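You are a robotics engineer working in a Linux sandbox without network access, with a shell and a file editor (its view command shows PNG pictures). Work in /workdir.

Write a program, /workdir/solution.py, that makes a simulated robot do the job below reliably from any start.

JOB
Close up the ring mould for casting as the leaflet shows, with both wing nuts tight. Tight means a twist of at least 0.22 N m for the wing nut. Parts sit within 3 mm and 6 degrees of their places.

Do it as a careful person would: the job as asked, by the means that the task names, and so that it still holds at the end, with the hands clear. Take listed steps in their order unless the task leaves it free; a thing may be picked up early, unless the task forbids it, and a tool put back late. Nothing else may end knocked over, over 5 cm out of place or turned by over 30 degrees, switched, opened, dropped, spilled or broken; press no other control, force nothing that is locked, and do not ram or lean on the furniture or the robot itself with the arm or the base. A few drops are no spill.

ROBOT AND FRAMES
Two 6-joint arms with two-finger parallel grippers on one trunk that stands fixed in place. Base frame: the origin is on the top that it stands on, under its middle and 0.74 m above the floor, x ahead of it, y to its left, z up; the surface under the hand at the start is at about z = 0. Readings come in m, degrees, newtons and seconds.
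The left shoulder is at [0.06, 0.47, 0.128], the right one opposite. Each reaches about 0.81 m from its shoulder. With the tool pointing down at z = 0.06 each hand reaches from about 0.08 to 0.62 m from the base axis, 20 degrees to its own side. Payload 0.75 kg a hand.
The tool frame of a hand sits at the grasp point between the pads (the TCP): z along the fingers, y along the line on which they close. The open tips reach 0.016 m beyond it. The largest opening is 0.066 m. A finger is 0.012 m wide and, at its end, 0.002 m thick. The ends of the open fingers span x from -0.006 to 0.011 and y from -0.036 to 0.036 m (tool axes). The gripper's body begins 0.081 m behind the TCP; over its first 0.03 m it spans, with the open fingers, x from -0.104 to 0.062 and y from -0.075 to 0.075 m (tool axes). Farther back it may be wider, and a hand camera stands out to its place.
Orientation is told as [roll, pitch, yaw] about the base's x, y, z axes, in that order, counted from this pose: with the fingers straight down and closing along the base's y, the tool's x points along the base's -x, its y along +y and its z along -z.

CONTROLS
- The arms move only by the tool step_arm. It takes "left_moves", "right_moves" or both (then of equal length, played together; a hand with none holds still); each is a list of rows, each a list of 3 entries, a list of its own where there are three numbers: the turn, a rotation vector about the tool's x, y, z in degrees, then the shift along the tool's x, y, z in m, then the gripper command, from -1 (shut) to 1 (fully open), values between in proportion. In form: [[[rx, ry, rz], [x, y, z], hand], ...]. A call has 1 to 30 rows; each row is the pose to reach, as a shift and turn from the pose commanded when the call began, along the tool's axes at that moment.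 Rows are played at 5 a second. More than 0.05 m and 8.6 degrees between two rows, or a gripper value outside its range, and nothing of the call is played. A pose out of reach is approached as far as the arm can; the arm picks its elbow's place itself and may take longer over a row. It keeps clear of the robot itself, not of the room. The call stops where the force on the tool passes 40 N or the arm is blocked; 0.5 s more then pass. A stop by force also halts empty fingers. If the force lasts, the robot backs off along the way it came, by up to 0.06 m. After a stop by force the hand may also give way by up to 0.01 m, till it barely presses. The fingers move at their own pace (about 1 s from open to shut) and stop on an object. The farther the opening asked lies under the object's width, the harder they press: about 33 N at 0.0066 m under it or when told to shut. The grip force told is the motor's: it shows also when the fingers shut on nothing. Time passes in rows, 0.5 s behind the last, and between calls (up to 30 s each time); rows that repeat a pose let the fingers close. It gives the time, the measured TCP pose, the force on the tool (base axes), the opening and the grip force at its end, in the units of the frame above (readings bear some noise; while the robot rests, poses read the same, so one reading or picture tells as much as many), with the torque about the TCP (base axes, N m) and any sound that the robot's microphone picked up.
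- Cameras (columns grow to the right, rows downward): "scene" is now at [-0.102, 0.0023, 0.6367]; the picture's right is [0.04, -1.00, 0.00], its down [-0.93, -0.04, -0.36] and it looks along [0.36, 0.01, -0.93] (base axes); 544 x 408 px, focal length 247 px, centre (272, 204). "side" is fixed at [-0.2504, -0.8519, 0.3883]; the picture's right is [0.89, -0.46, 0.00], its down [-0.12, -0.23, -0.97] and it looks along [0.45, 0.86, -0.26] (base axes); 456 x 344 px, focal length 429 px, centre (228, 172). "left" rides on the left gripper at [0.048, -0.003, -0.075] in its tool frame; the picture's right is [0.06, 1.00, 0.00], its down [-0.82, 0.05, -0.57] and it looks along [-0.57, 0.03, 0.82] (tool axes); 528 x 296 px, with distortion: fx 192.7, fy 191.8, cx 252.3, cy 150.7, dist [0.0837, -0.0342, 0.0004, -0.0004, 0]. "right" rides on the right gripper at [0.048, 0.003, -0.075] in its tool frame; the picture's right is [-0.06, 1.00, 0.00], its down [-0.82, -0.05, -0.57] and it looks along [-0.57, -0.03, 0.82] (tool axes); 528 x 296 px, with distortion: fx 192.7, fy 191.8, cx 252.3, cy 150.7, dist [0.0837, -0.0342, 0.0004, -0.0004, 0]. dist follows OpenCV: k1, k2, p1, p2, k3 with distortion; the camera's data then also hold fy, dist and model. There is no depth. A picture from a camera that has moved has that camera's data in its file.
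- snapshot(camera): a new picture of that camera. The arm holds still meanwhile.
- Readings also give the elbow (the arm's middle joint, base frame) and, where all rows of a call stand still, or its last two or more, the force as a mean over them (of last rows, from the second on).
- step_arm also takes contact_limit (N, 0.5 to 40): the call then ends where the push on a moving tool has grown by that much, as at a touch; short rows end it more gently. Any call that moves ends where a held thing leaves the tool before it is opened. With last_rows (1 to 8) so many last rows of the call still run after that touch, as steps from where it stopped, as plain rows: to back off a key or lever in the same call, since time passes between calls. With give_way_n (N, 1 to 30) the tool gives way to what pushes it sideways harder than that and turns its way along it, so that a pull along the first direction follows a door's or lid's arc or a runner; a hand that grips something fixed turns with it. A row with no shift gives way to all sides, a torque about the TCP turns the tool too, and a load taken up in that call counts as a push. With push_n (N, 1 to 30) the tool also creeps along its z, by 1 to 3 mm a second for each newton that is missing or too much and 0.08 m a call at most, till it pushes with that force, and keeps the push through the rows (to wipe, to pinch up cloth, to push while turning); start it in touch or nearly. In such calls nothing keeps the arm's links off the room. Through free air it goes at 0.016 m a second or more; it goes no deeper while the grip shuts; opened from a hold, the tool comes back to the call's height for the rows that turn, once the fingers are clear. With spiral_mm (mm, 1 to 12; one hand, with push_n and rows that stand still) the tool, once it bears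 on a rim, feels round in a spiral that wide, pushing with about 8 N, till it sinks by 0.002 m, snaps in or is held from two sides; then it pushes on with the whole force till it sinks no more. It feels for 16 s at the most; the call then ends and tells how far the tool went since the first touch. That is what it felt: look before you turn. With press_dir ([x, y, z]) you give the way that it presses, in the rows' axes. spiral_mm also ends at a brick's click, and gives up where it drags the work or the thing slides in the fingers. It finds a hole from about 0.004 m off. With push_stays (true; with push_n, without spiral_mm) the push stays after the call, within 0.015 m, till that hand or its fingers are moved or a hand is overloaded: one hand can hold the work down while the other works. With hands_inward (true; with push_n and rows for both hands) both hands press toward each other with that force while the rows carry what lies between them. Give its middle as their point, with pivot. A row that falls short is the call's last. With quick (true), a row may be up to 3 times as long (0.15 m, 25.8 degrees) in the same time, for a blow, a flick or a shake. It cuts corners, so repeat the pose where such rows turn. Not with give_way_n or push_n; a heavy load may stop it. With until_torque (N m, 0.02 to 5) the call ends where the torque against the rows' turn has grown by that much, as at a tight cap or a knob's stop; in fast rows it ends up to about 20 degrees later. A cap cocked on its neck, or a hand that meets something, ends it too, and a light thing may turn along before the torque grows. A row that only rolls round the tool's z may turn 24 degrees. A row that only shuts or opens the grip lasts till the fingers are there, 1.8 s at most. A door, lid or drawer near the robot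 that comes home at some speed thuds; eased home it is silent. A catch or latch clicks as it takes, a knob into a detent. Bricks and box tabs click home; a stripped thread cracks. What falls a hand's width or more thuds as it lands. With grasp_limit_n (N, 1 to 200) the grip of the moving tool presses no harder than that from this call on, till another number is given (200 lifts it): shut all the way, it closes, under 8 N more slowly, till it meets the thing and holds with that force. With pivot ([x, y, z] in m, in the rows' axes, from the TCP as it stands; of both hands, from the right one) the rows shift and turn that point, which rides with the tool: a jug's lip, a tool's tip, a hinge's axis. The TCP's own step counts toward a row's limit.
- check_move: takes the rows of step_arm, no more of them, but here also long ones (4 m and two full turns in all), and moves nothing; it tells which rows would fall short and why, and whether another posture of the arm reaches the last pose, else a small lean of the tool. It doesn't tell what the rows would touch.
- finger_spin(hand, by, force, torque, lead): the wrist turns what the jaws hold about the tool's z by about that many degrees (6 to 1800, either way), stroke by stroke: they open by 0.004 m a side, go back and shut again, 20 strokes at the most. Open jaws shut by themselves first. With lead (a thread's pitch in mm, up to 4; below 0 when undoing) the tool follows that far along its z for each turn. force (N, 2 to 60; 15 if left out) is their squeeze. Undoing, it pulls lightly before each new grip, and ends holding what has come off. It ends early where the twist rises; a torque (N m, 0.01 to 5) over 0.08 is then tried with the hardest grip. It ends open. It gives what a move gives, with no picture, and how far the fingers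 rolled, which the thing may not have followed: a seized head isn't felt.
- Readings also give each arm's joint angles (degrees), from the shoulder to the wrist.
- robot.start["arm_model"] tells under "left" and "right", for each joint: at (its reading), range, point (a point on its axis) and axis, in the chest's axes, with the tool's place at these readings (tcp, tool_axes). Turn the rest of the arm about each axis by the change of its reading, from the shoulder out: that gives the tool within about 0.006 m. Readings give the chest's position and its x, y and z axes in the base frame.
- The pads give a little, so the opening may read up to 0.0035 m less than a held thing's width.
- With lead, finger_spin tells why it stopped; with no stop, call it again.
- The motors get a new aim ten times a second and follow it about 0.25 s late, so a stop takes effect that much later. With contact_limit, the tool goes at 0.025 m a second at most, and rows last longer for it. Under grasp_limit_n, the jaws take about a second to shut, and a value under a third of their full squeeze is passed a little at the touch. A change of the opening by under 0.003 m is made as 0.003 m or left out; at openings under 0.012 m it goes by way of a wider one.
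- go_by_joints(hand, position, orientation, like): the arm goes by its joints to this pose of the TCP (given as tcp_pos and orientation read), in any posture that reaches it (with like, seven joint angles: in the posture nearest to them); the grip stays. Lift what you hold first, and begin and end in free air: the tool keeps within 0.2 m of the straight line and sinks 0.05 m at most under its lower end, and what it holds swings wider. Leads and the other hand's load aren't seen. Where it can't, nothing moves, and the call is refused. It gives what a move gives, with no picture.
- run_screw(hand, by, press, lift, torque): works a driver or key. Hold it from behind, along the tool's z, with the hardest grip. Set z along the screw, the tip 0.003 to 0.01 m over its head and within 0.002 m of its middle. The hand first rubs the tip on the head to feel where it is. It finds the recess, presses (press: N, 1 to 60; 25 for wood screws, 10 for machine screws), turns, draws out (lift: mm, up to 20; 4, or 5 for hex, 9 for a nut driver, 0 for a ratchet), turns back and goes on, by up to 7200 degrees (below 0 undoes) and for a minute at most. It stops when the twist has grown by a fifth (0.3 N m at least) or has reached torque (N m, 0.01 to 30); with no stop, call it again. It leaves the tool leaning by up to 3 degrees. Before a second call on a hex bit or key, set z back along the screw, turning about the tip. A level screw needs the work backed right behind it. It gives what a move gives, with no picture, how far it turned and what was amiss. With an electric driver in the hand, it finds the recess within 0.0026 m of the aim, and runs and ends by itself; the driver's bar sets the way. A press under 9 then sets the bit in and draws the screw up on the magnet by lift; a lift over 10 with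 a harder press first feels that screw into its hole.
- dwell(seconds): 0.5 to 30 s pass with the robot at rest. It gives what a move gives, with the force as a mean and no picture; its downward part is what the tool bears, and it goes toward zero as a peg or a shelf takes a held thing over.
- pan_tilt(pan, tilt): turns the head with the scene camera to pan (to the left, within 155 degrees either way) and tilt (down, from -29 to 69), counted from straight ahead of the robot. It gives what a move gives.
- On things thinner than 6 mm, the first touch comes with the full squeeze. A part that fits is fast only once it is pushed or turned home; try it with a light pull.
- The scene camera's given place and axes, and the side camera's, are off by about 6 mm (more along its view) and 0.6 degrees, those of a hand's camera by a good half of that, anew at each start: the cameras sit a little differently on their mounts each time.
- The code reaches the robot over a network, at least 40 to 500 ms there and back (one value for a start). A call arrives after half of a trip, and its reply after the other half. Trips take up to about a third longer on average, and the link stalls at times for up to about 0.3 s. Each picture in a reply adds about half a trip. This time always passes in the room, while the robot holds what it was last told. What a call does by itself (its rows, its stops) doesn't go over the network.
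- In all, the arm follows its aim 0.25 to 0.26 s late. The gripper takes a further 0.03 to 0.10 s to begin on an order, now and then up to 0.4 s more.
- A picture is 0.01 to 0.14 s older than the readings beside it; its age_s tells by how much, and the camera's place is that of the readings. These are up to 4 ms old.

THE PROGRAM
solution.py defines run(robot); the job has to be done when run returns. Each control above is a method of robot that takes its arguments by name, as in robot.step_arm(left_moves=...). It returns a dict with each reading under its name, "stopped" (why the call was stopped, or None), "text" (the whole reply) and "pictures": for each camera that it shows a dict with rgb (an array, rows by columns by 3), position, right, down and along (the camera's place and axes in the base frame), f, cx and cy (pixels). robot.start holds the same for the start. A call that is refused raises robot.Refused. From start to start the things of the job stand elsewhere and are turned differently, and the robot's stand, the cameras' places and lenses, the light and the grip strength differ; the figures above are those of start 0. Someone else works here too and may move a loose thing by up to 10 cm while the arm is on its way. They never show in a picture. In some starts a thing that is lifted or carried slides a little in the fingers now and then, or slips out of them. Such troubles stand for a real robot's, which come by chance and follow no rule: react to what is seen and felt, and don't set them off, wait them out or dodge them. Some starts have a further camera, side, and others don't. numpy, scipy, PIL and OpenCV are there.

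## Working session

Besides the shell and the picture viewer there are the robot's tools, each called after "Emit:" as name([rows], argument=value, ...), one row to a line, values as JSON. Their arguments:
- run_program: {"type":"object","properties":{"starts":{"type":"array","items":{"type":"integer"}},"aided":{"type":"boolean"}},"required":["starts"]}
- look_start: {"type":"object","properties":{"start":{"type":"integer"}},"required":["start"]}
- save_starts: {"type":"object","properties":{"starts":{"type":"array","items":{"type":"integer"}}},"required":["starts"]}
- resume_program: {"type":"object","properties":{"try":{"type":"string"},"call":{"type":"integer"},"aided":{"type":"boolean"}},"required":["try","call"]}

Start 0 reads:
t: 0.0
left_tcp_pos: [0.3806, 0.4392, 0.2836]
left_orientation: [0.0, 0.8, 0.0]
left_contact_force: [-0.6, -0.3, -0.3]
left_torque: [0.02, -0.02, 0.01]
left_grip_width: 0.066
left_gripper_force: 0.2
left_joint angles: [5.4, -5.7, 0.0, 86.0, 0.1, 100.6, 5.3]
left_elbow: [0.089, 0.4671, 0.4321]
right_tcp_pos: [0.289, -0.0131, 0.2262]
right_orientation: [-0.9, 0.5, 0.2]
right_contact_force: [1.0, -0.2, 0.4]
right_torque: [-0.02, -0.01, -0.01]
right_grip_width: 0.066
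right_gripper_force: 0.1
right_joint angles: [63.4, 37.8, 0.0, 33.3, 0.1, 110.0, 63.2]
right_elbow: [0.163, -0.2641, 0.329]
chest position: [-0.0001, 0.0, 0.1281]
chest axes: [[1.0, -0.0002, 0.0], [0.0002, 1.0, 0.0], [0.0, 0.0, 1.0]]
head pan, tilt: [2.2, 68.8]
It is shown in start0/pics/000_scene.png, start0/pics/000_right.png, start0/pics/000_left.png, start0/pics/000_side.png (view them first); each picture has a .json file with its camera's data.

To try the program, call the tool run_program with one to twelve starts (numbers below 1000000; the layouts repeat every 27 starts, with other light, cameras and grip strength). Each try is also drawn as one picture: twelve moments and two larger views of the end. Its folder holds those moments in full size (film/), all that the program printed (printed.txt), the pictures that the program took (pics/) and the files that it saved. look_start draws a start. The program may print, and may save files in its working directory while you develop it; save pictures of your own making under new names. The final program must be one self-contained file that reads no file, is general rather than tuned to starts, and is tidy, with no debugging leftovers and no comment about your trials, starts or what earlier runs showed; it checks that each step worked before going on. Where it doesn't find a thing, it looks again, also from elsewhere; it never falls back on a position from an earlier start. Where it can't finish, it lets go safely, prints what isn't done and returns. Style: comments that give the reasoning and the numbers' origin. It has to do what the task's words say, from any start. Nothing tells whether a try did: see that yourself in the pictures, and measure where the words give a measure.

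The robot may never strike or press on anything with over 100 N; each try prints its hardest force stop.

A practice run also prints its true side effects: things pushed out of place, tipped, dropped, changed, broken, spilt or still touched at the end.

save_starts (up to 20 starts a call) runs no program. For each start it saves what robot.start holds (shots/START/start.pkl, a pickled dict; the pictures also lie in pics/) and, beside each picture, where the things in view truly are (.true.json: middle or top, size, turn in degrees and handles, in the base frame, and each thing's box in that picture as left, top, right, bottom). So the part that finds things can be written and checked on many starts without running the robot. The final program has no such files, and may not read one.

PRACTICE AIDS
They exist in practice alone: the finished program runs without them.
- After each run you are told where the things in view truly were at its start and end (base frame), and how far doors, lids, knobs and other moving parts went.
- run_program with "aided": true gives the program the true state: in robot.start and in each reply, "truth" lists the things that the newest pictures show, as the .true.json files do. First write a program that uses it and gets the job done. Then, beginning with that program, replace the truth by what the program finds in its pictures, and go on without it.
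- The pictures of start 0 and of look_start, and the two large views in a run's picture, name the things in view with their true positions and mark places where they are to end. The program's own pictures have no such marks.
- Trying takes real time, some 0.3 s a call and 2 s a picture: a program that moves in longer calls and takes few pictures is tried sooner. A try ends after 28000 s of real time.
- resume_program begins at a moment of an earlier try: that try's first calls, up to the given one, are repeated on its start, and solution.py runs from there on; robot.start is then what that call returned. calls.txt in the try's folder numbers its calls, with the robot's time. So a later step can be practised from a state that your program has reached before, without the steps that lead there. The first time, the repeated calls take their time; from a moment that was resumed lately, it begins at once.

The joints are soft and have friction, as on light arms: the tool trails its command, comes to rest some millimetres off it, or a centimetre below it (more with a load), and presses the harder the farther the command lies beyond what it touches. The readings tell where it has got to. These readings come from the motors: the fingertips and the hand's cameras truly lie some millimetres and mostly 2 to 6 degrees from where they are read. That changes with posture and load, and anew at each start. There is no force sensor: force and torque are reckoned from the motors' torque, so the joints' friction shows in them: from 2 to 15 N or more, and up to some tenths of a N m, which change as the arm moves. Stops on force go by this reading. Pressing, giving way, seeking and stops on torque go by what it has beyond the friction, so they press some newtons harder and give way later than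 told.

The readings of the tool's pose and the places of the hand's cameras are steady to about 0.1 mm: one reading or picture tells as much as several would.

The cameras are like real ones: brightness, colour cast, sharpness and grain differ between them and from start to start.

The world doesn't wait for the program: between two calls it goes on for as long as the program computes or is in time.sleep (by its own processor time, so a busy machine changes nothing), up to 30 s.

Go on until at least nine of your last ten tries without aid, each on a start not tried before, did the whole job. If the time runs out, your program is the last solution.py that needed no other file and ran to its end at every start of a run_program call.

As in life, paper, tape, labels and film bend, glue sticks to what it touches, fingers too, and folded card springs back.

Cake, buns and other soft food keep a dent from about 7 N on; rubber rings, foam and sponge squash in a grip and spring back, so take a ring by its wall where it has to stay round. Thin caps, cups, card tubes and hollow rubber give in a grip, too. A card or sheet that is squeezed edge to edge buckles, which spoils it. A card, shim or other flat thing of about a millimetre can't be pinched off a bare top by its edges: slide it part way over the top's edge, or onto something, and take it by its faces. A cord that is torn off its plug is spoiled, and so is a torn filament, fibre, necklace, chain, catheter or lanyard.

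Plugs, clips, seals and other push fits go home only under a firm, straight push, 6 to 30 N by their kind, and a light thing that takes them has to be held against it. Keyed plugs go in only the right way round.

```bash
cd /workdir; ls -laR . | head -50; for f in start0/pics/*.json; do echo $f; cat $f; echo; done; nproc; free -g; python3 -c "import cv2, scipy, numpy; print(cv2.__version__, scipy.__version__, numpy.__version__)"
```

```text
.:
total 16
drwxr-xr-x  4 agent agent 4096 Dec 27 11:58 .
drwxr-xr-x 22 root  root  4096 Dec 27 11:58 ..
drwxr-xr-x  2 agent agent 4096 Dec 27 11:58 pics
drwxr-xr-x  3 agent agent 4096 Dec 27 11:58 start0

./pics:
total 8
drwxr-xr-x 2 agent agent 4096 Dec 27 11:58 .
drwxr-xr-x 4 agent agent 4096 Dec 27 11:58 ..

./start0:
total 12
drwxr-xr-x 3 agent agent 4096 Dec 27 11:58 .
drwxr-xr-x 4 agent agent 4096 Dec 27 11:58 ..
drwxr-xr-x 2 agent agent 4096 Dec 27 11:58 pics

./start0/pics:
total 1016
drwxr-xr-x 2 agent agent   4096 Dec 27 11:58 .
drwxr-xr-x 3 agent agent   4096 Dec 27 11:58 ..
-rw-r--r-- 1 agent agent    277 Jan  1  1970 000_left.json
-rw-r--r-- 1 agent agent 210925 Jan  1  1970 000_left.png
-rw-r--r-- 1 agent agent    280 Jan  1  1970 000_right.json
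-rw-r--r-- 1 agent agent 252414 Jan  1  1970 000_right.png
-rw-r--r-- 1 agent agent    197 Jan  1  1970 000_scene.json
-rw-r--r-- 1 agent agent 309874 Jan  1  1970 000_scene.png
-rw-r--r-- 1 agent agent    199 Jan  1  1970 000_side.json
-rw-r--r-- 1 agent agent 233775 Jan  1  1970 000_side.png
start0/pics/000_left.json
{"position": [0.3343, 0.4362, 0.3594], "right": [-0.0583, 0.9983, 0.0011], "down": [0.8248, 0.0475, 0.5634], "along": [0.5624, 0.0338, -0.8262], "f": 192.7, "cx": 252.3, "cy": 150.7, "fy": 191.8, "dist": [0.0837, -0.0342, 0.0004, -0.0004, 0], "model": "radial", "age_s": 0.062}
start0/pics/000_right.json
{"position": [0.2418, -0.0099, 0.3017], "right": [0.0578, 0.9982, -0.0154], "down": [0.8214, -0.0387, 0.5691], "along": [0.5675, -0.0456, -0.8221], "f": 192.7, "cx": 252.3, "cy": 150.7, "fy": 191.8, "dist": [0.0837, -0.0342, 0.0004, -0.0004, 0], "model": "radial", "age_s": 0.077}
start0/pics/000_scene.json
{"position": [-0.102, 0.0023, 0.6367], "right": [0.0379, -0.9993, 0.0], "down": [-0.9314, -0.0354, -0.3624], "along": [0.3621, 0.0138, -0.932], "f": 247.2, "cx": 272.0, "cy": 204.0, "age_s": 0.087}
start0/pics/000_side.json
{"position": [-0.2504, -0.8519, 0.3883], "right": [0.8853, -0.4649, 0.0], "down": [-0.1187, -0.2261, -0.9668], "along": [0.4495, 0.856, -0.2554], "f": 429.2, "cx": 228.0, "cy": 172.0, "age_s": 0.089}
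2
               total        used        free      shared  buff/cache   available
Mem:               3           0           3           0           0           3
Swap:              0           0           0
4.12.0 1.16.1 2.3.5
```

View /workdir/start0/pics/000_scene.png

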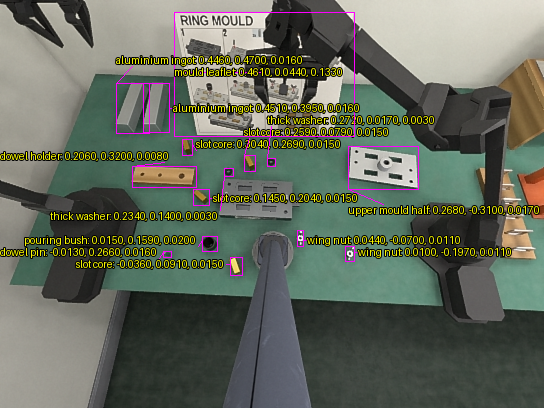

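View /workdir/start0/pics/000_right.png

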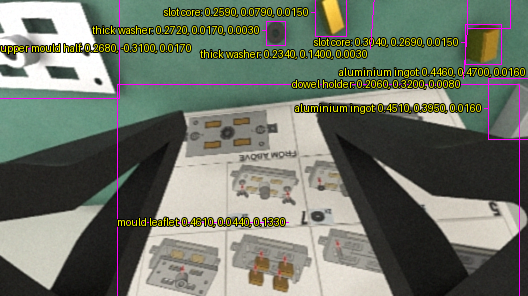

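View /workdir/start0/pics/000_left.png

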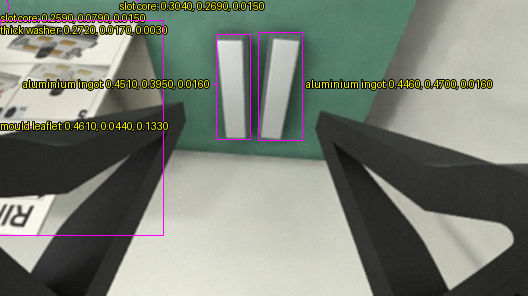

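View /workdir/start0/pics/000_side.png

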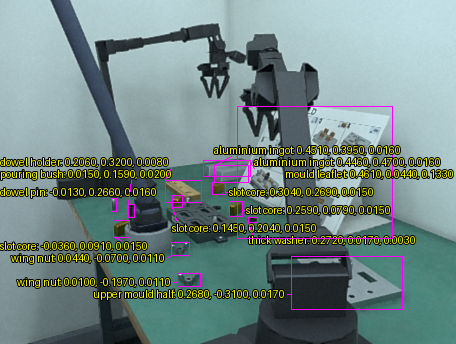

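Emit:
save_starts(starts=[0,1,2,3,4,5,6,7,8,9,10,11,12,13])

```text
shots/0: start.pkl, pics/000_scene.true.json, pics/000_right.true.json, pics/000_left.true.json, pics/000_side.true.json
shots/1: start.pkl, pics/000_scene.true.json, pics/000_right.true.json, pics/000_left.true.json, pics/000_side.true.json
shots/2: start.pkl, pics/000_scene.true.json, pics/000_right.true.json, pics/000_left.true.json, pics/000_side.true.json
shots/3: start.pkl, pics/000_scene.true.json, pics/000_right.true.json, pics/000_left.true.json, pics/000_side.true.json
shots/4: start.pkl, pics/000_scene.true.json, pics/000_right.true.json, pics/000_left.true.json, pics/000_side.true.json
shots/5: start.pkl, pics/000_scene.true.json, pics/000_right.true.json, pics/000_left.true.json, pics/000_side.true.json
shots/6: start.pkl, pics/000_scene.true.json, pics/000_right.true.json, pics/000_left.true.json, pics/000_side.true.json
shots/7: start.pkl, pics/000_scene.true.json, pics/000_right.true.json, pics/000_left.true.json, pics/000_side.true.json
shots/8: start.pkl, pics/000_scene.true.json, pics/000_right.true.json, pics/000_left.true.json, pics/000_side.true.json
shots/9: start.pkl, pics/000_scene.true.json, pics/000_right.true.json, pics/000_left.true.json, pics/000_side.true.json
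shots/10: start.pkl, pics/000_scene.true.json, pics/000_right.true.json, pics/000_left.true.json, pics/000_side.true.json
shots/11: start.pkl, pics/000_scene.true.json, pics/000_right.true.json, pics/000_left.true.json, pics/000_side.true.json
shots/12: start.pkl, pics/000_scene.true.json, pics/000_right.true.json, pics/000_left.true.json, pics/000_side.true.json
shots/13: start.pkl, pics/000_scene.true.json, pics/000_right.true.json, pics/000_left.true.json, pics/000_side.true.json
```

```bash
cd /workdir; ls -R shots/0; cat shots/0/pics/000_scene.true.json; echo; python3 -c "
import pickle
d=pickle.load(open('shots/0/start.pkl','rb'))
for k,v in d.items():
    if k=='pictures':
        for c,p in v.items(): print(c,{a:(b if a!='rgb' else b.shape) for a,b in p.items()})
    else: print(k,':',v)
"
```

```text
shots/0:
pics
start.pkl

shots/0/pics:
000_left.json
000_left.png
000_left.true.json
000_right.json
000_right.png
000_right.true.json
000_scene.json
000_scene.png
000_scene.true.json
000_side.json
000_side.png
000_side.true.json
{"time_s": 0.0, "things": [{"name": "dowel pin", "centre": [-0.013, 0.266, 0.016], "size": [0.01, 0.01, 0.032], "yaw": 22.0, "tilt": 0, "foot_top_z": [0.0, 0.032], "box": [163, 251, 171, 257]}, {"name": "slot core", "centre": [0.145, 0.204, 0.015], "size": [0.038, 0.016, 0.029], "yaw": -128.0, "tilt": 0, "foot_top_z": [0.0, 0.029], "box": [193, 189, 209, 205]}, {"name": "slot core", "centre": [0.304, 0.269, 0.015], "size": [0.038, 0.016, 0.029], "yaw": 22.0, "tilt": 0, "foot_top_z": [0.0, 0.029], "box": [182, 139, 192, 155]}, {"name": "slot core", "centre": [-0.036, 0.091, 0.015], "size": [0.038, 0.016, 0.029], "yaw": -155.0, "tilt": 0, "foot_top_z": [0.0, 0.029], "box": [230, 257, 242, 275]}, {"name": "slot core", "centre": [0.259, 0.079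, 0.015], "size": [0.038, 0.016, 0.029], "yaw": -152.0, "tilt": 0, "foot_top_z": [0.0, 0.029], "box": [244, 155, 255, 171]}, {"name": "upper mould half", "centre": [0.268, -0.31, 0.017], "size": [0.192, 0.106, 0.034], "yaw": -97.0, "tilt": 0, "foot_top_z": [0.0, 0.034], "box": [348, 146, 418, 189]}, {"name": "pouring bush", "centre": [0.015, 0.159, 0.02], "size": [0.032, 0.032, 0.04], "yaw": 144.0, "tilt": 0, "foot_top_z": [0.0, 0.04], "box": [202, 236, 217, 251]}, {"name": "thick washer", "centre": [0.272, 0.017, 0.003], "size": [0.024, 0.024, 0.005], "yaw": -21.0, "tilt": 0, "foot_top_z": [0.0, 0.005], "box": [267, 158, 275, 166]}, {"name": "thick washer", "centre": [0.234, 0.14, 0.003], "size": [0.024, 0.024, 0.005], "yaw": -63.0, "tilt": 0, "foot_top_z": [0.0, 0.005], "box": [224, 168, 233, 176]}, {"name": "wing nut", "centre": [0.01, -0.197, 0.011], "size": [0.041, 0.018, 0.021], "yaw": -24.0, "tilt": 0, "foot_top_z": [0.0, 0.021], "box": [345, 246, 354, 261]}, {"name": "wing nut", "centre": [0.044, -0.07, 0.011], "size": [0.041, 0.018, 0.021], "yaw": 178.0, "tilt": 0, "foot_top_z": [0.0, 0.021], "box": [297, 230, 303, 246]}, {"name": "mould leaflet", "centre": [0.461, 0.044, 0.133], "size": [0.42, 0.193, 0.265], "yaw": -87.0, "tilt": 0, "foot_top_z": [0.0, 0.265], "box": [174, 12, 354, 136]}, {"name": "aluminium ingot", "centre": [0.446, 0.47, 0.016], "size": [0.18, 0.052, 0.032], "yaw": -2.0, "tilt": 0, "foot_top_z": [0.0, 0.032], "box": [116, 83, 149, 133]}, {"name": "aluminium ingot", "centre": [0.451, 0.395, 0.016], "size": [0.18, 0.052, 0.032], "yaw": 3.0, "tilt": 0, "foot_top_z": [0.0, 0.032], "box": [143, 83, 169, 132]}, {"name": "dowel holder", "centre": [0.206, 0.32, 0.008], "size": [0.17, 0.05, 0.016], "yaw": -90.0, "tilt": 0, "foot_top_z": [0.0, 0.016],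 "box": [132, 166, 196, 187]}]}
stopped : None
text : t: 0.0
left_tcp_pos: [0.3806, 0.4392, 0.2836]
left_orientation: [0.0, 0.8, 0.0]
left_contact_force: [-0.6, -0.3, -0.3]
left_torque: [0.02, -0.02, 0.01]
left_grip_width: 0.066
left_gripper_force: 0.2
left_joint angles: [5.4, -5.7, 0.0, 86.0, 0.1, 100.6, 5.3]
left_elbow: [0.089, 0.4671, 0.4321]
right_tcp_pos: [0.289, -0.0131, 0.2262]
right_orientation: [-0.9, 0.5, 0.2]
right_contact_force: [1.0, -0.2, 0.4]
right_torque: [-0.02, -0.01, -0.01]
right_grip_width: 0.066
right_gripper_force: 0.1
right_joint angles: [63.4, 37.8, 0.0, 33.3, 0.1, 110.0, 63.2]
right_elbow: [0.163, -0.2641, 0.329]
chest position: [-0.0001, 0.0, 0.1281]
chest axes: [[1.0, -0.0002, 0.0], [0.0002, 1.0, 0.0], [0.0, 0.0, 1.0]]
head pan, tilt: [2.2, 68.8]
t : 0.0
left_tcp_pos : [0.3806, 0.4392, 0.2836]
left_orientation : [0.0, 0.8, 0.0]
left_contact_force : [-0.6, -0.3, -0.3]
left_torque : [0.02, -0.02, 0.01]
left_grip_width : 0.066
left_gripper_force : 0.2
left_joint angles : [5.4, -5.7, 0.0, 86.0, 0.1, 100.6, 5.3]
left_elbow : [0.089, 0.4671, 0.4321]
right_tcp_pos : [0.289, -0.0131, 0.2262]
right_orientation : [-0.9, 0.5, 0.2]
right_contact_force : [1.0, -0.2, 0.4]
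right_torque : [-0.02, -0.01, -0.01]
right_grip_width : 0.066
right_gripper_force : 0.1
right_joint angles : [63.4, 37.8, 0.0, 33.3, 0.1, 110.0, 63.2]
right_elbow : [0.163, -0.2641, 0.329]
chest position : [-0.0001, 0.0, 0.1281]
chest axes : [[1.0, -0.0002, 0.0], [0.0002, 1.0, 0.0], [0.0, 0.0, 1.0]]
head pan, tilt : [2.2, 68.8]
scene {'position': array([-0.102 ,  0.0023,  0.6367]), 'right': array([ 0.0379, -0.9993,  0.    ]), 'down': array([-0.9314, -0.0354, -0.3624]), 'along': array([ 0.3621,  0.0138, -0.932 ]), 'f': 247.2, 'cx': 272.0, 'cy': 204.0, 'age_s': 0.087, 'rgb': (408, 544, 3)}
right {'position': array([ 0.2418, -0.0099,  0.3017]), 'right': array([ 0.0578,  0.9982, -0.0154]), 'down': array([ 0.8214, -0.0387,  0.5691]), 'along': array([ 0.5675, -0.0456, -0.8221]), 'f': 192.7, 'cx': 252.3, 'cy': 150.7, 'fy': 191.8, 'dist': array([ 0.0837, -0.0342,  0.0004, -0.0004,  0.    ]), 'model': 'radial', 'age_s': 0.077, 'rgb': (296, 528, 3)}
left {'position': array([0.3343, 0.4362, 0.3594]), 'right': array([-0.0583,  0.9983,  0.0011]), 'down': array([0.8248, 0.0475, 0.5634]), 'along': array([ 0.5624,  0.0338, -0.8262]), 'f': 192.7, 'cx': 252.3, 'cy': 150.7, 'fy': 191.8, 'dist': array([ 0.0837, -0.0342,  0.0004, -0.0004,  0.    ]), 'model': 'radial', 'age_s': 0.062, 'rgb': (296, 528, 3)}
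side {'position': array([-0.2504, -0.8519,  0.3883]), 'right': array([ 0.8853, -0.4649,  0.    ]), 'down': array([-0.1187, -0.2261, -0.9668]), 'along': array([ 0.4495,  0.856 , -0.2554]), 'f': 429.2, 'cx': 228.0, 'cy': 172.0, 'age_s': 0.089, 'rgb': (344, 456, 3)}
arm_model : {'left': {'at': [5.38, -5.75, 0.0, 86.01, 0.12, 100.62, 5.32], 'range': [[-175.0, 175.0], [-104.0, 70.0], [0.0, 0.0], [2.0, 178.0], [-175.0, 175.0], [-105.0, 126.0], [-175.0, 175.0]], 'point': [[0.06, 0.47, -0.048], [0.06, 0.47, 0.0], [0.06, 0.47, 0.0], [0.0891, 0.4673, 0.3045], [0.2853, 0.4488, 0.3383], [0.3835, 0.4396, 0.3552], [0.3818, 0.4395, 0.2505]], 'axis': [[0.0, 0.0, -1.0], [0.0937, 0.9956, 0.0], [0.0, 0.0, 0.0], [0.0937, 0.9956, 0.0], [-0.9813, 0.0924, -0.1692], [0.0941, 0.9956, -0.0021], [0.0155, 0.0007, 0.9999]], 'slides': [False, False, False, False, False, False, False], 'tcp': [0.3804, 0.4394, 0.1555], 'tool_axes': [[-0.9999, 0.0007, 0.0147], [0.0007, 1.0, -0.0007], [-0.0147, -0.0007, -0.9999]]}, 'right': {'at': [63.35, 37.78, 0.0, 33.29, 0.1, 109.98, 63.17], 'range': [[-175.0, 175.0], [-104.0, 70.0], [0.0, 0.0], [2.0, 178.0], [-175.0, 175.0], [-105.0, 126.0], [-175.0, 175.0]], 'point': [[0.06, -0.47, -0.048], [0.06, -0.47, 0.0], [0.06, -0.47, 0.0], [0.1635, -0.2637, 0.2007], [0.2484, -0.0946, 0.2655], [0.2908, -0.01, 0.298], [0.2898, -0.0117, 0.1932]], 'axis': [[0.0, 0.0, 1.0], [-0.8938, 0.4485, 0.0], [0.0, 0.0, 0.0], [-0.8938, 0.4485, 0.0], [0.4243, 0.8455, 0.3244], [-0.894, 0.448, 0.0016], [-0.0096, -0.0157, -0.9998]], 'slides': [False, False, False, False, False, False, False], 'tcp': [0.289, -0.0132, 0.0983], 'tool_axes': [[-1.0, -0.0028, 0.0089], [-0.003, 0.9999, -0.0157], [-0.0088, -0.0157, -0.9998]]}}
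```

Emit:
save_starts(starts=[14,15,16,17,18,19,20,21,22,23,24,25,26])

```text
shots/14: start.pkl, pics/000_scene.true.json, pics/000_right.true.json, pics/000_left.true.json, pics/000_side.true.json
shots/15: start.pkl, pics/000_scene.true.json, pics/000_right.true.json, pics/000_left.true.json, pics/000_side.true.json
shots/16: start.pkl, pics/000_scene.true.json, pics/000_right.true.json, pics/000_left.true.json, pics/000_side.true.json
shots/17: start.pkl, pics/000_scene.true.json, pics/000_right.true.json, pics/000_left.true.json, pics/000_side.true.json
shots/18: start.pkl, pics/000_scene.true.json, pics/000_right.true.json, pics/000_left.true.json, pics/000_side.true.json
shots/19: start.pkl, pics/000_scene.true.json, pics/000_right.true.json, pics/000_left.true.json, pics/000_side.true.json
shots/20: start.pkl, pics/000_scene.true.json, pics/000_right.true.json, pics/000_left.true.json, pics/000_side.true.json
shots/21: start.pkl, pics/000_scene.true.json, pics/000_right.true.json, pics/000_left.true.json, pics/000_side.true.json
shots/22: start.pkl, pics/000_scene.true.json, pics/000_right.true.json, pics/000_left.true.json, pics/000_side.true.json
shots/23: start.pkl, pics/000_scene.true.json, pics/000_right.true.json, pics/000_left.true.json, pics/000_side.true.json
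shots/24: start.pkl, pics/000_scene.true.json, pics/000_right.true.json, pics/000_left.true.json, pics/000_side.true.json
shots/25: start.pkl, pics/000_scene.true.json, pics/000_right.true.json, pics/000_left.true.json, pics/000_side.true.json
shots/26: start.pkl, pics/000_scene.true.json, pics/000_right.true.json, pics/000_left.true.json, pics/000_side.true.json
```

```bash
cd /workdir; mkdir -p v; cat > mont.py <<'E'
import sys, cv2, numpy as np
def mont(files, out, cols=3, scale=1.0, crop=None):
    ims=[]
    for f in files:
        im=cv2.imread(f) if isinstance(f,str) else f
        if crop: im=im[crop[1]:crop[3],crop[0]:crop[2]]
        im=cv2.resize(im,None,fx=scale,fy=scale,interpolation=cv2.INTER_CUBIC)
        if isinstance(f,str): cv2.putText(im,f[-28:],(3,12),0,0.4,(0,255,255),1)
        ims.append(im)
    h=max(i.shape[0] for i in ims); w=max(i.shape[1] for i in ims)
    rows=(len(ims)+cols-1)//cols
    M=np.zeros((rows*h,cols*w,3),np.uint8)
    for k,im in enumerate(ims):
        M[k//cols*h:k//cols*h+im.shape[0],k%cols*w:k%cols*w+im.shape[1]]=im
    cv2.imwrite(out,M)
if __name__=='__main__':
    mont(sys.argv[4:],sys.argv[1],int(sys.argv[2]),float(sys.argv[3]))
E
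python3 -c "
from mont import mont
mont(['shots/0/pics/000_scene.png'],'v/a.png',1,3,(0,0,544,340))
mont(['shots/%d/pics/000_scene.png'%i for i in range(1,13)],'v/b.png',3,1.1,(0,0,544,340))
"
```

```text
(no output)
```

View /workdir/v/a.png

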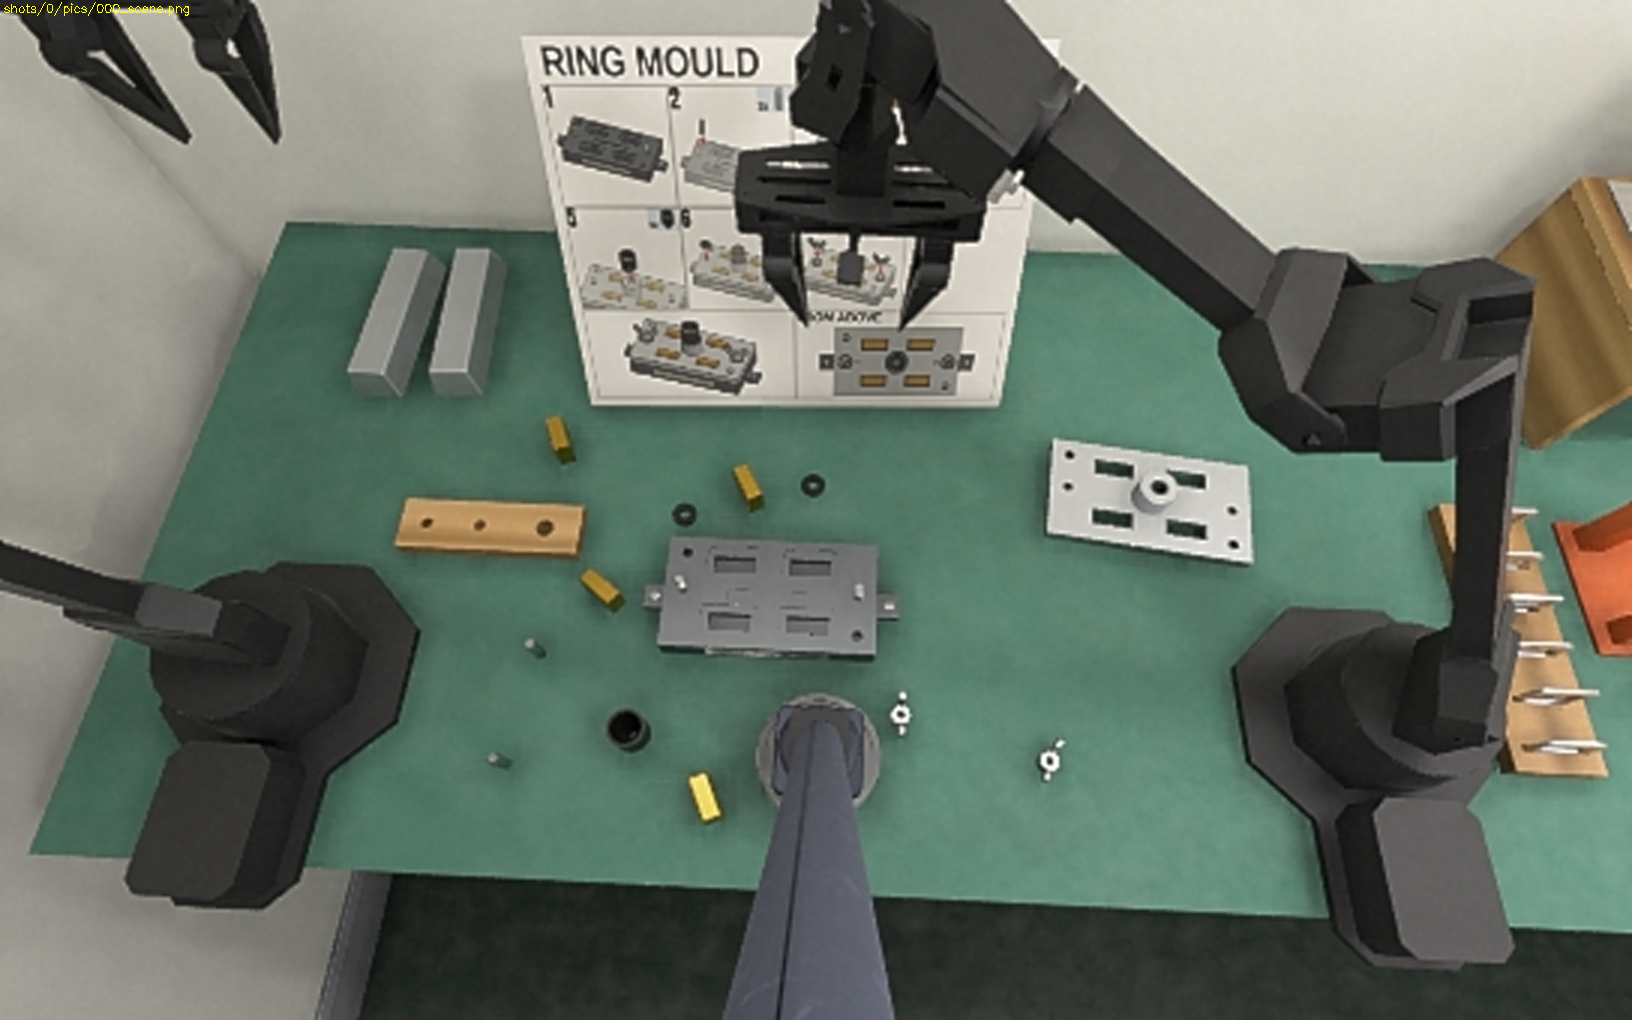

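View /workdir/v/b.png

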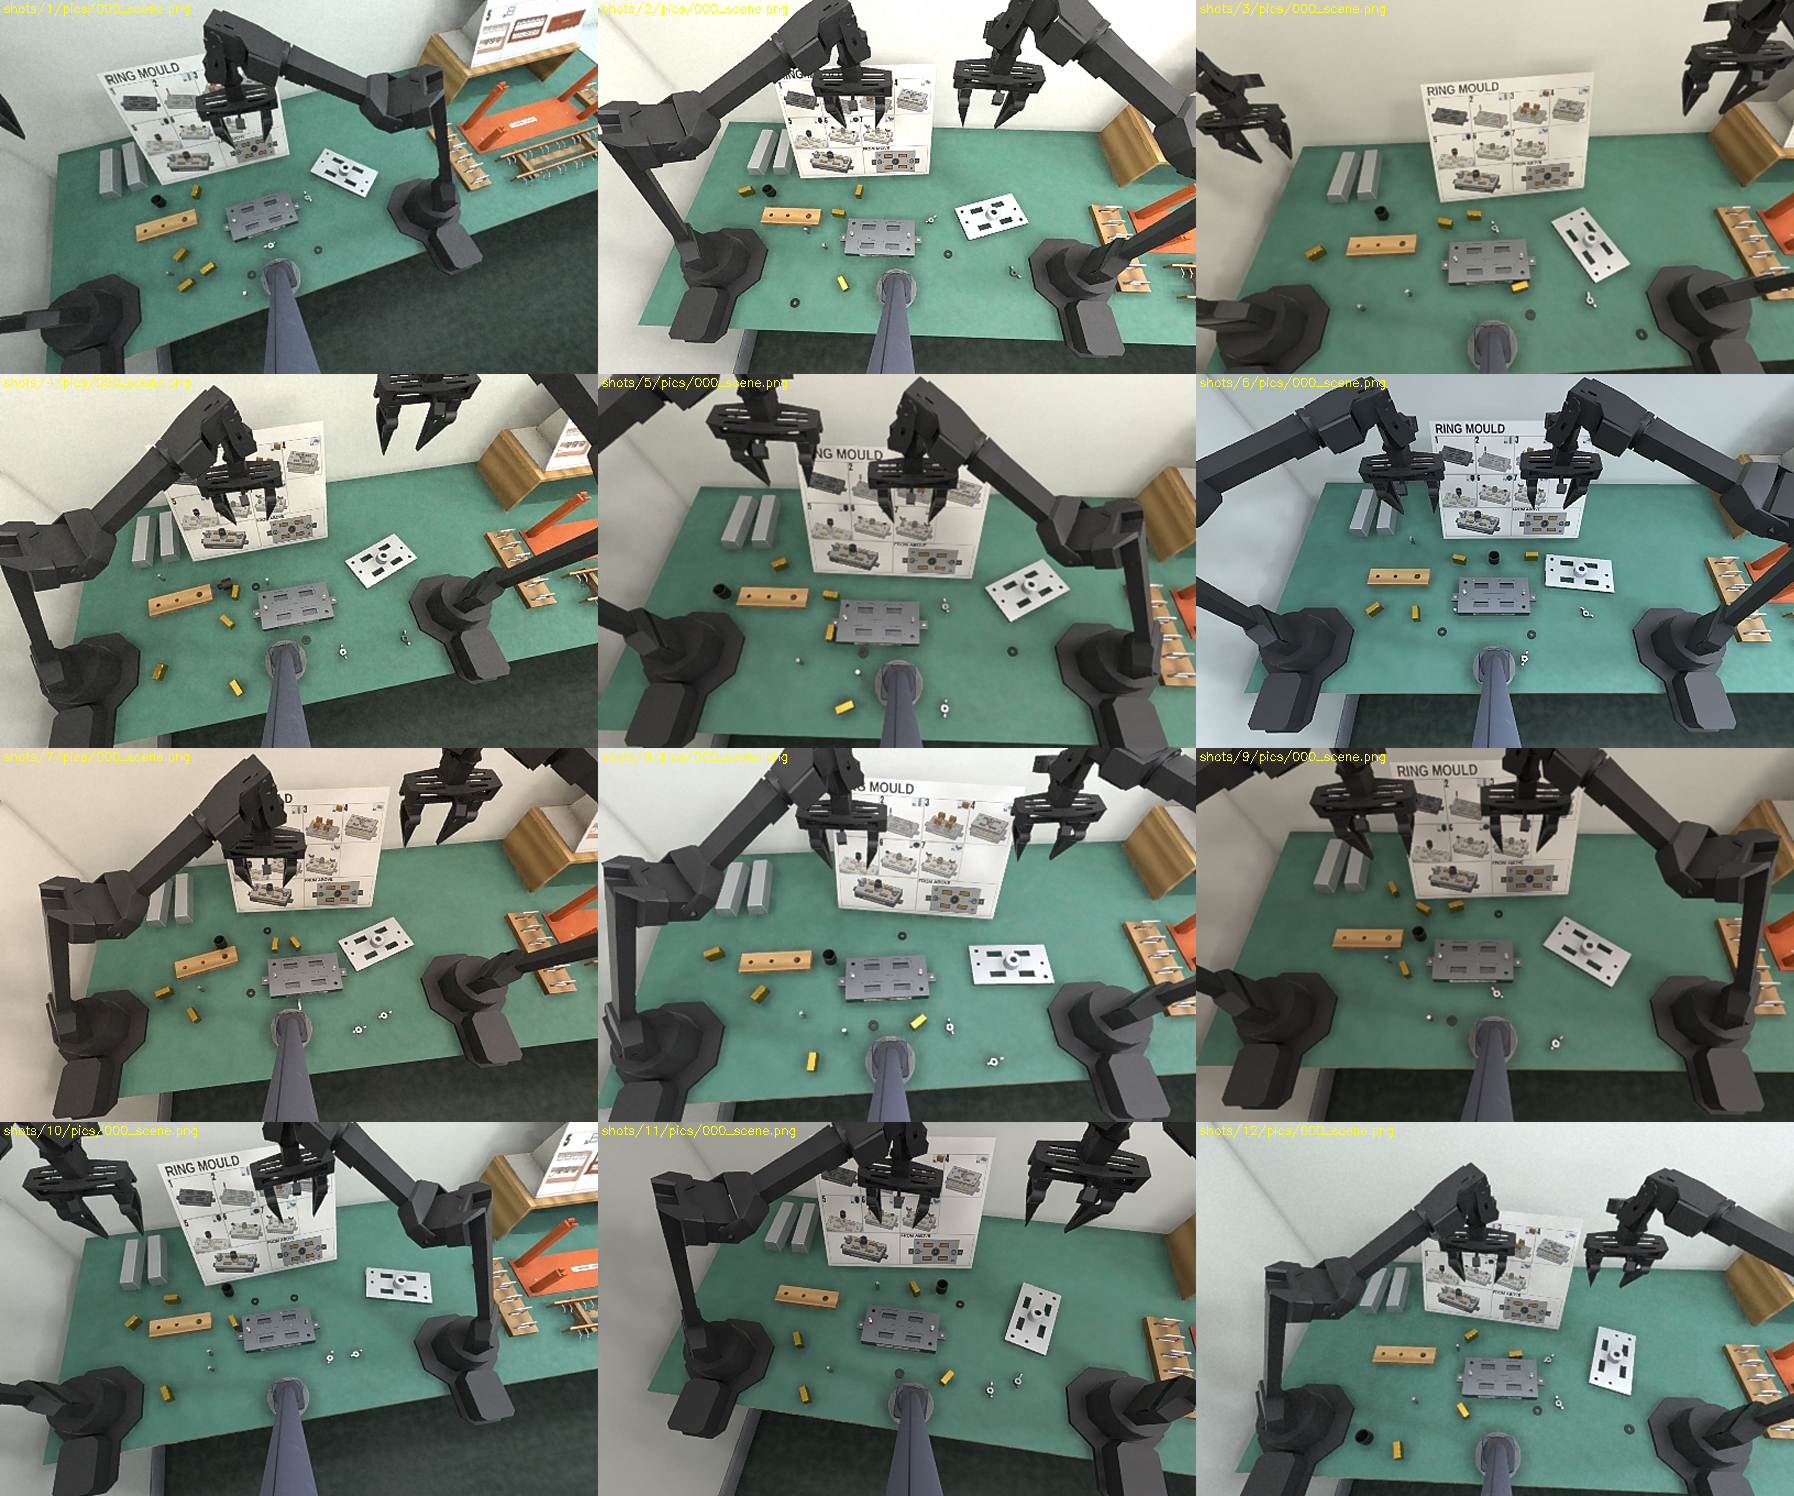

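```bash
cd /workdir; cat > lay.py <<'E'
import json,glob,pickle,numpy as np
def things(i):
    out=[]
    for f in glob.glob('shots/%d/pics/*.true.json'%i):
        for t in json.load(open(f))['things']:
            if not any(t['name']==o['name'] and np.allclose(t['centre'],o['centre'],atol=2e-3) for o in out): out.append(t)
    return out
if __name__=='__main__':
  names={}
  for i in range(27):
    T=things(i); d=pickle.load(open('shots/%d/start.pkl'%i,'rb'))
    for t in T: names.setdefault(t['name'],[]).append((i,t))
    print(i,d['head pan, tilt'],d['chest position'],d['pictures']['scene']['f'],d['pictures']['left']['f'],d['pictures']['right']['f'],d['left_tcp_pos'],d['right_tcp_pos'],list(d['pictures']))
  for n,L in names.items():
    C=np.array([t['centre'] for _,t in L])
    print(n,len(L),C.min(0),C.max(0),{tuple(t['size']) for _,t in L},{t['tilt'] for _,t in L}, {k for _,t in L for k in t})
E
python3 lay.py
```

```text
0 [2.2, 68.8] [-0.0001, 0.0, 0.1281] 247.2 192.7 192.7 [0.3806, 0.4392, 0.2836] [0.289, -0.0131, 0.2262] ['scene', 'right', 'left', 'side']
1 [-18.8, 68.3] [-0.0002, 0.0, 0.128] 208.1 192.7 192.7 [0.3654, 0.4087, 0.3093] [0.288, -0.0222, 0.2273] ['scene', 'right', 'left', 'side']
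2 [1.8, 65.7] [-0.0, 0.0001, 0.1281] 213.1 192.7 192.7 [0.3377, 0.1019, 0.2569] [0.3119, -0.1651, 0.2863] ['scene', 'right', 'left', 'side']
3 [-2.8, 58.3] [0.0001, 0.0, 0.1279] 253.6 192.7 192.7 [0.3949, 0.4706, 0.2032] [0.3515, -0.4181, 0.3227] ['scene', 'right', 'left', 'side']
4 [-10.5, 66.9] [-0.0001, -0.0001, 0.128] 221.6 192.7 192.7 [0.2883, 0.0169, 0.2272] [0.302, -0.2895, 0.34] ['scene', 'right', 'left', 'side']
5 [1.2, 63.4] [-0.0, 0.0002, 0.128] 252.9 192.7 192.7 [0.2917, 0.2002, 0.3082] [0.2892, -0.0083, 0.2269] ['scene', 'right', 'left', 'side']
6 [-0.4, 65.1] [0.0001, 0.0, 0.1281] 228.5 192.7 192.7 [0.3111, 0.1669, 0.2286] [0.3279, -0.129, 0.2277] ['scene', 'right', 'left', 'side']
7 [-6.4, 67.7] [0.0001, 0.0001, 0.128] 224.8 192.7 192.7 [0.2882, 0.0152, 0.2268] [0.2926, -0.2991, 0.3] ['scene', 'right', 'left', 'side']
8 [-3.8, 63.9] [0.0002, -0.0001, 0.1282] 262.2 192.7 192.7 [0.3488, 0.051, 0.227] [0.3577, -0.3113, 0.2293] ['scene', 'right', 'left', 'side']
9 [0.2, 66.7] [0.0001, 0.0001, 0.1281] 254.6 192.7 192.7 [0.2987, 0.1898, 0.262] [0.3487, -0.0531, 0.2272] ['scene', 'right', 'left', 'side']
10 [-9.4, 68.8] [-0.0001, -0.0, 0.128] 221.6 192.7 192.7 [0.3252, 0.2625, 0.2865] [0.3461, -0.069, 0.2509] ['scene', 'right', 'left', 'side']
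11 [8.2, 68.8] [0.0001, 0.0, 0.128] 239.9 192.7 192.7 [0.3433, 0.0802, 0.227] [0.2967, -0.1929, 0.3043] ['scene', 'right', 'left', 'side']
12 [2.6, 58.8] [0.0001, -0.0, 0.128] 236.1 192.7 192.7 [0.348, 0.0546, 0.2266] [0.346, -0.2333, 0.2286] ['scene', 'right', 'left', 'side']
13 [2.2, 68.8] [0.0001, 0.0001, 0.1279] 265.2 192.7 192.7 [0.3817, 0.4469, 0.3032] [0.3954, -0.4704, 0.2034] ['scene', 'right', 'left', 'side']
14 [-5.4, 66.9] [0.0001, -0.0002, 0.128] 220.3 192.7 192.7 [0.3326, 0.1175, 0.228] [0.3421, -0.239, 0.2296] ['scene', 'right', 'left', 'side']
15 [-4.5, 66.4] [-0.0001, 0.0001, 0.1282] 233.9 192.7 192.7 [0.342, 0.0861, 0.2276] [0.2969, -0.1926, 0.3088] ['scene', 'right', 'left', 'side']
16 [-12.3, 68.8] [-0.0001, -0.0002, 0.128] 203.6 192.7 192.7 [0.2912, 0.3007, 0.3471] [0.3479, -0.0609, 0.227] ['scene', 'right', 'left', 'side']
17 [-6.4, 68.8] [0.0001, 0.0002, 0.128] 224.4 192.7 192.7 [0.4275, 0.3672, 0.2283] [0.3496, -0.0484, 0.2268] ['scene', 'right', 'left', 'side']
18 [-0.3, 64.0] [0.0, -0.0002, 0.128] 242.1 192.7 192.7 [0.3298, 0.125, 0.2283] [0.3204, -0.1467, 0.2282] ['scene', 'right', 'left', 'side']
19 [-5.4, 65.4] [0.0001, -0.0, 0.1282] 226.5 192.7 192.7 [0.3374, 0.104, 0.2276] [0.3048, -0.1787, 0.2765] ['scene', 'right', 'left', 'side']
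20 [-11.5, 68.3] [-0.0001, 0.0001, 0.1282] 228.4 192.7 192.7 [0.2889, -0.0, 0.2296] [0.274, -0.3161, 0.3411] ['scene', 'right', 'left', 'side']
21 [12.0, 60.6] [0.0, 0.0002, 0.1279] 209.6 192.7 192.7 [0.3531, 0.426, 0.2799] [0.2889, -0.0066, 0.2267] ['scene', 'right', 'left', 'side']
22 [-3.0, 63.4] [0.0, 0.0001, 0.1279] 204.6 192.7 192.7 [0.3205, 0.1478, 0.257] [0.3261, -0.1335, 0.2278] ['scene', 'right', 'left', 'side']
23 [-2.6, 68.8] [0.0001, -0.0, 0.1281] 267.0 192.7 192.7 [0.3971, 0.4707, 0.3012] [0.2743, -0.4009, 0.3077] ['scene', 'right', 'left', 'side']
24 [-19.5, 62.9] [0.0001, -0.0, 0.1279] 226.0 192.7 192.7 [0.2881, 0.0028, 0.2269] [0.3808, -0.4643, 0.2577] ['scene', 'right', 'left', 'side']
25 [-6.4, 67.8] [0.0002, -0.0, 0.128] 278.7 192.7 192.7 [0.2812, 0.0646, 0.2784] [0.2906, -0.2007, 0.2837] ['scene', 'right', 'left', 'side']
26 [5.9, 67.9] [-0.0001, 0.0, 0.1281] 211.9 192.7 192.7 [0.2946, 0.3651, 0.2959] [0.3955, -0.4695, 0.2034] ['scene', 'right', 'left', 'side']
dowel pin 43 [-0.015 -0.109  0.005] [0.383 0.398 0.016] {(0.01, 0.01, 0.032)} {0, 90} {'tilt', 'yaw', 'foot_top_z', 'box', 'name', 'centre', 'size'}
slot core 108 [-0.069 -0.258  0.015] [0.41  0.476 0.015] {(0.038, 0.016, 0.029)} {0} {'tilt', 'yaw', 'foot_top_z', 'box', 'name', 'centre', 'size'}
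upper mould half 27 [ 0.118 -0.424  0.017] [ 0.383 -0.175  0.017] {(0.192, 0.106, 0.034)} {0} {'tilt', 'yaw', 'foot_top_z', 'box', 'name', 'centre', 'size'}
pouring bush 27 [-0.022 -0.15   0.016] [0.345 0.443 0.021] {(0.032, 0.032, 0.04)} {0, 90, 6} {'tilt', 'yaw', 'foot_top_z', 'box', 'name', 'centre', 'size'}
thick washer 54 [-0.038 -0.328  0.003] [0.341 0.271 0.003] {(0.024, 0.024, 0.005)} {0} {'tilt', 'yaw', 'foot_top_z', 'box', 'name', 'centre', 'size'}
wing nut 54 [-0.043 -0.326  0.011] [0.349 0.101 0.011] {(0.041, 0.018, 0.021)} {0} {'tilt', 'yaw', 'foot_top_z', 'box', 'name', 'centre', 'size'}
mould leaflet 23 [ 0.381 -0.114  0.133] [0.514 0.122 0.133] {(0.42, 0.193, 0.265)} {0} {'tilt', 'yaw', 'foot_top_z', 'box', 'name', 'centre', 'size'}
aluminium ingot 45 [0.446 0.295 0.016] [0.501 0.47  0.016] {(0.18, 0.052, 0.032)} {0} {'tilt', 'yaw', 'foot_top_z', 'box', 'name', 'centre', 'size'}
dowel holder 25 [0.174 0.217 0.008] [0.256 0.335 0.008] {(0.17, 0.05, 0.016)} {0} {'tilt', 'yaw', 'foot_top_z', 'box', 'name', 'centre', 'size'}
raw d-ring 6 [ 0.253 -0.725  0.027] [ 0.303 -0.625  0.027] {(0.048, 0.039, 0.005)} {90} {'tilt', 'yaw', 'foot_top_z', 'box', 'name', 'centre', 'size'}
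raw rectangle ring 5 [ 0.21  -0.725  0.025] [ 0.26  -0.625  0.025] {(0.054, 0.035, 0.005)} {90} {'tilt', 'yaw', 'foot_top_z', 'box', 'name', 'centre', 'size'}
raw slider 1 [ 0.167 -0.625  0.026] [ 0.167 -0.625  0.026] {(0.047, 0.037, 0.005)} {90} {'tilt', 'yaw', 'foot_top_z', 'box', 'name', 'centre', 'size'}
```

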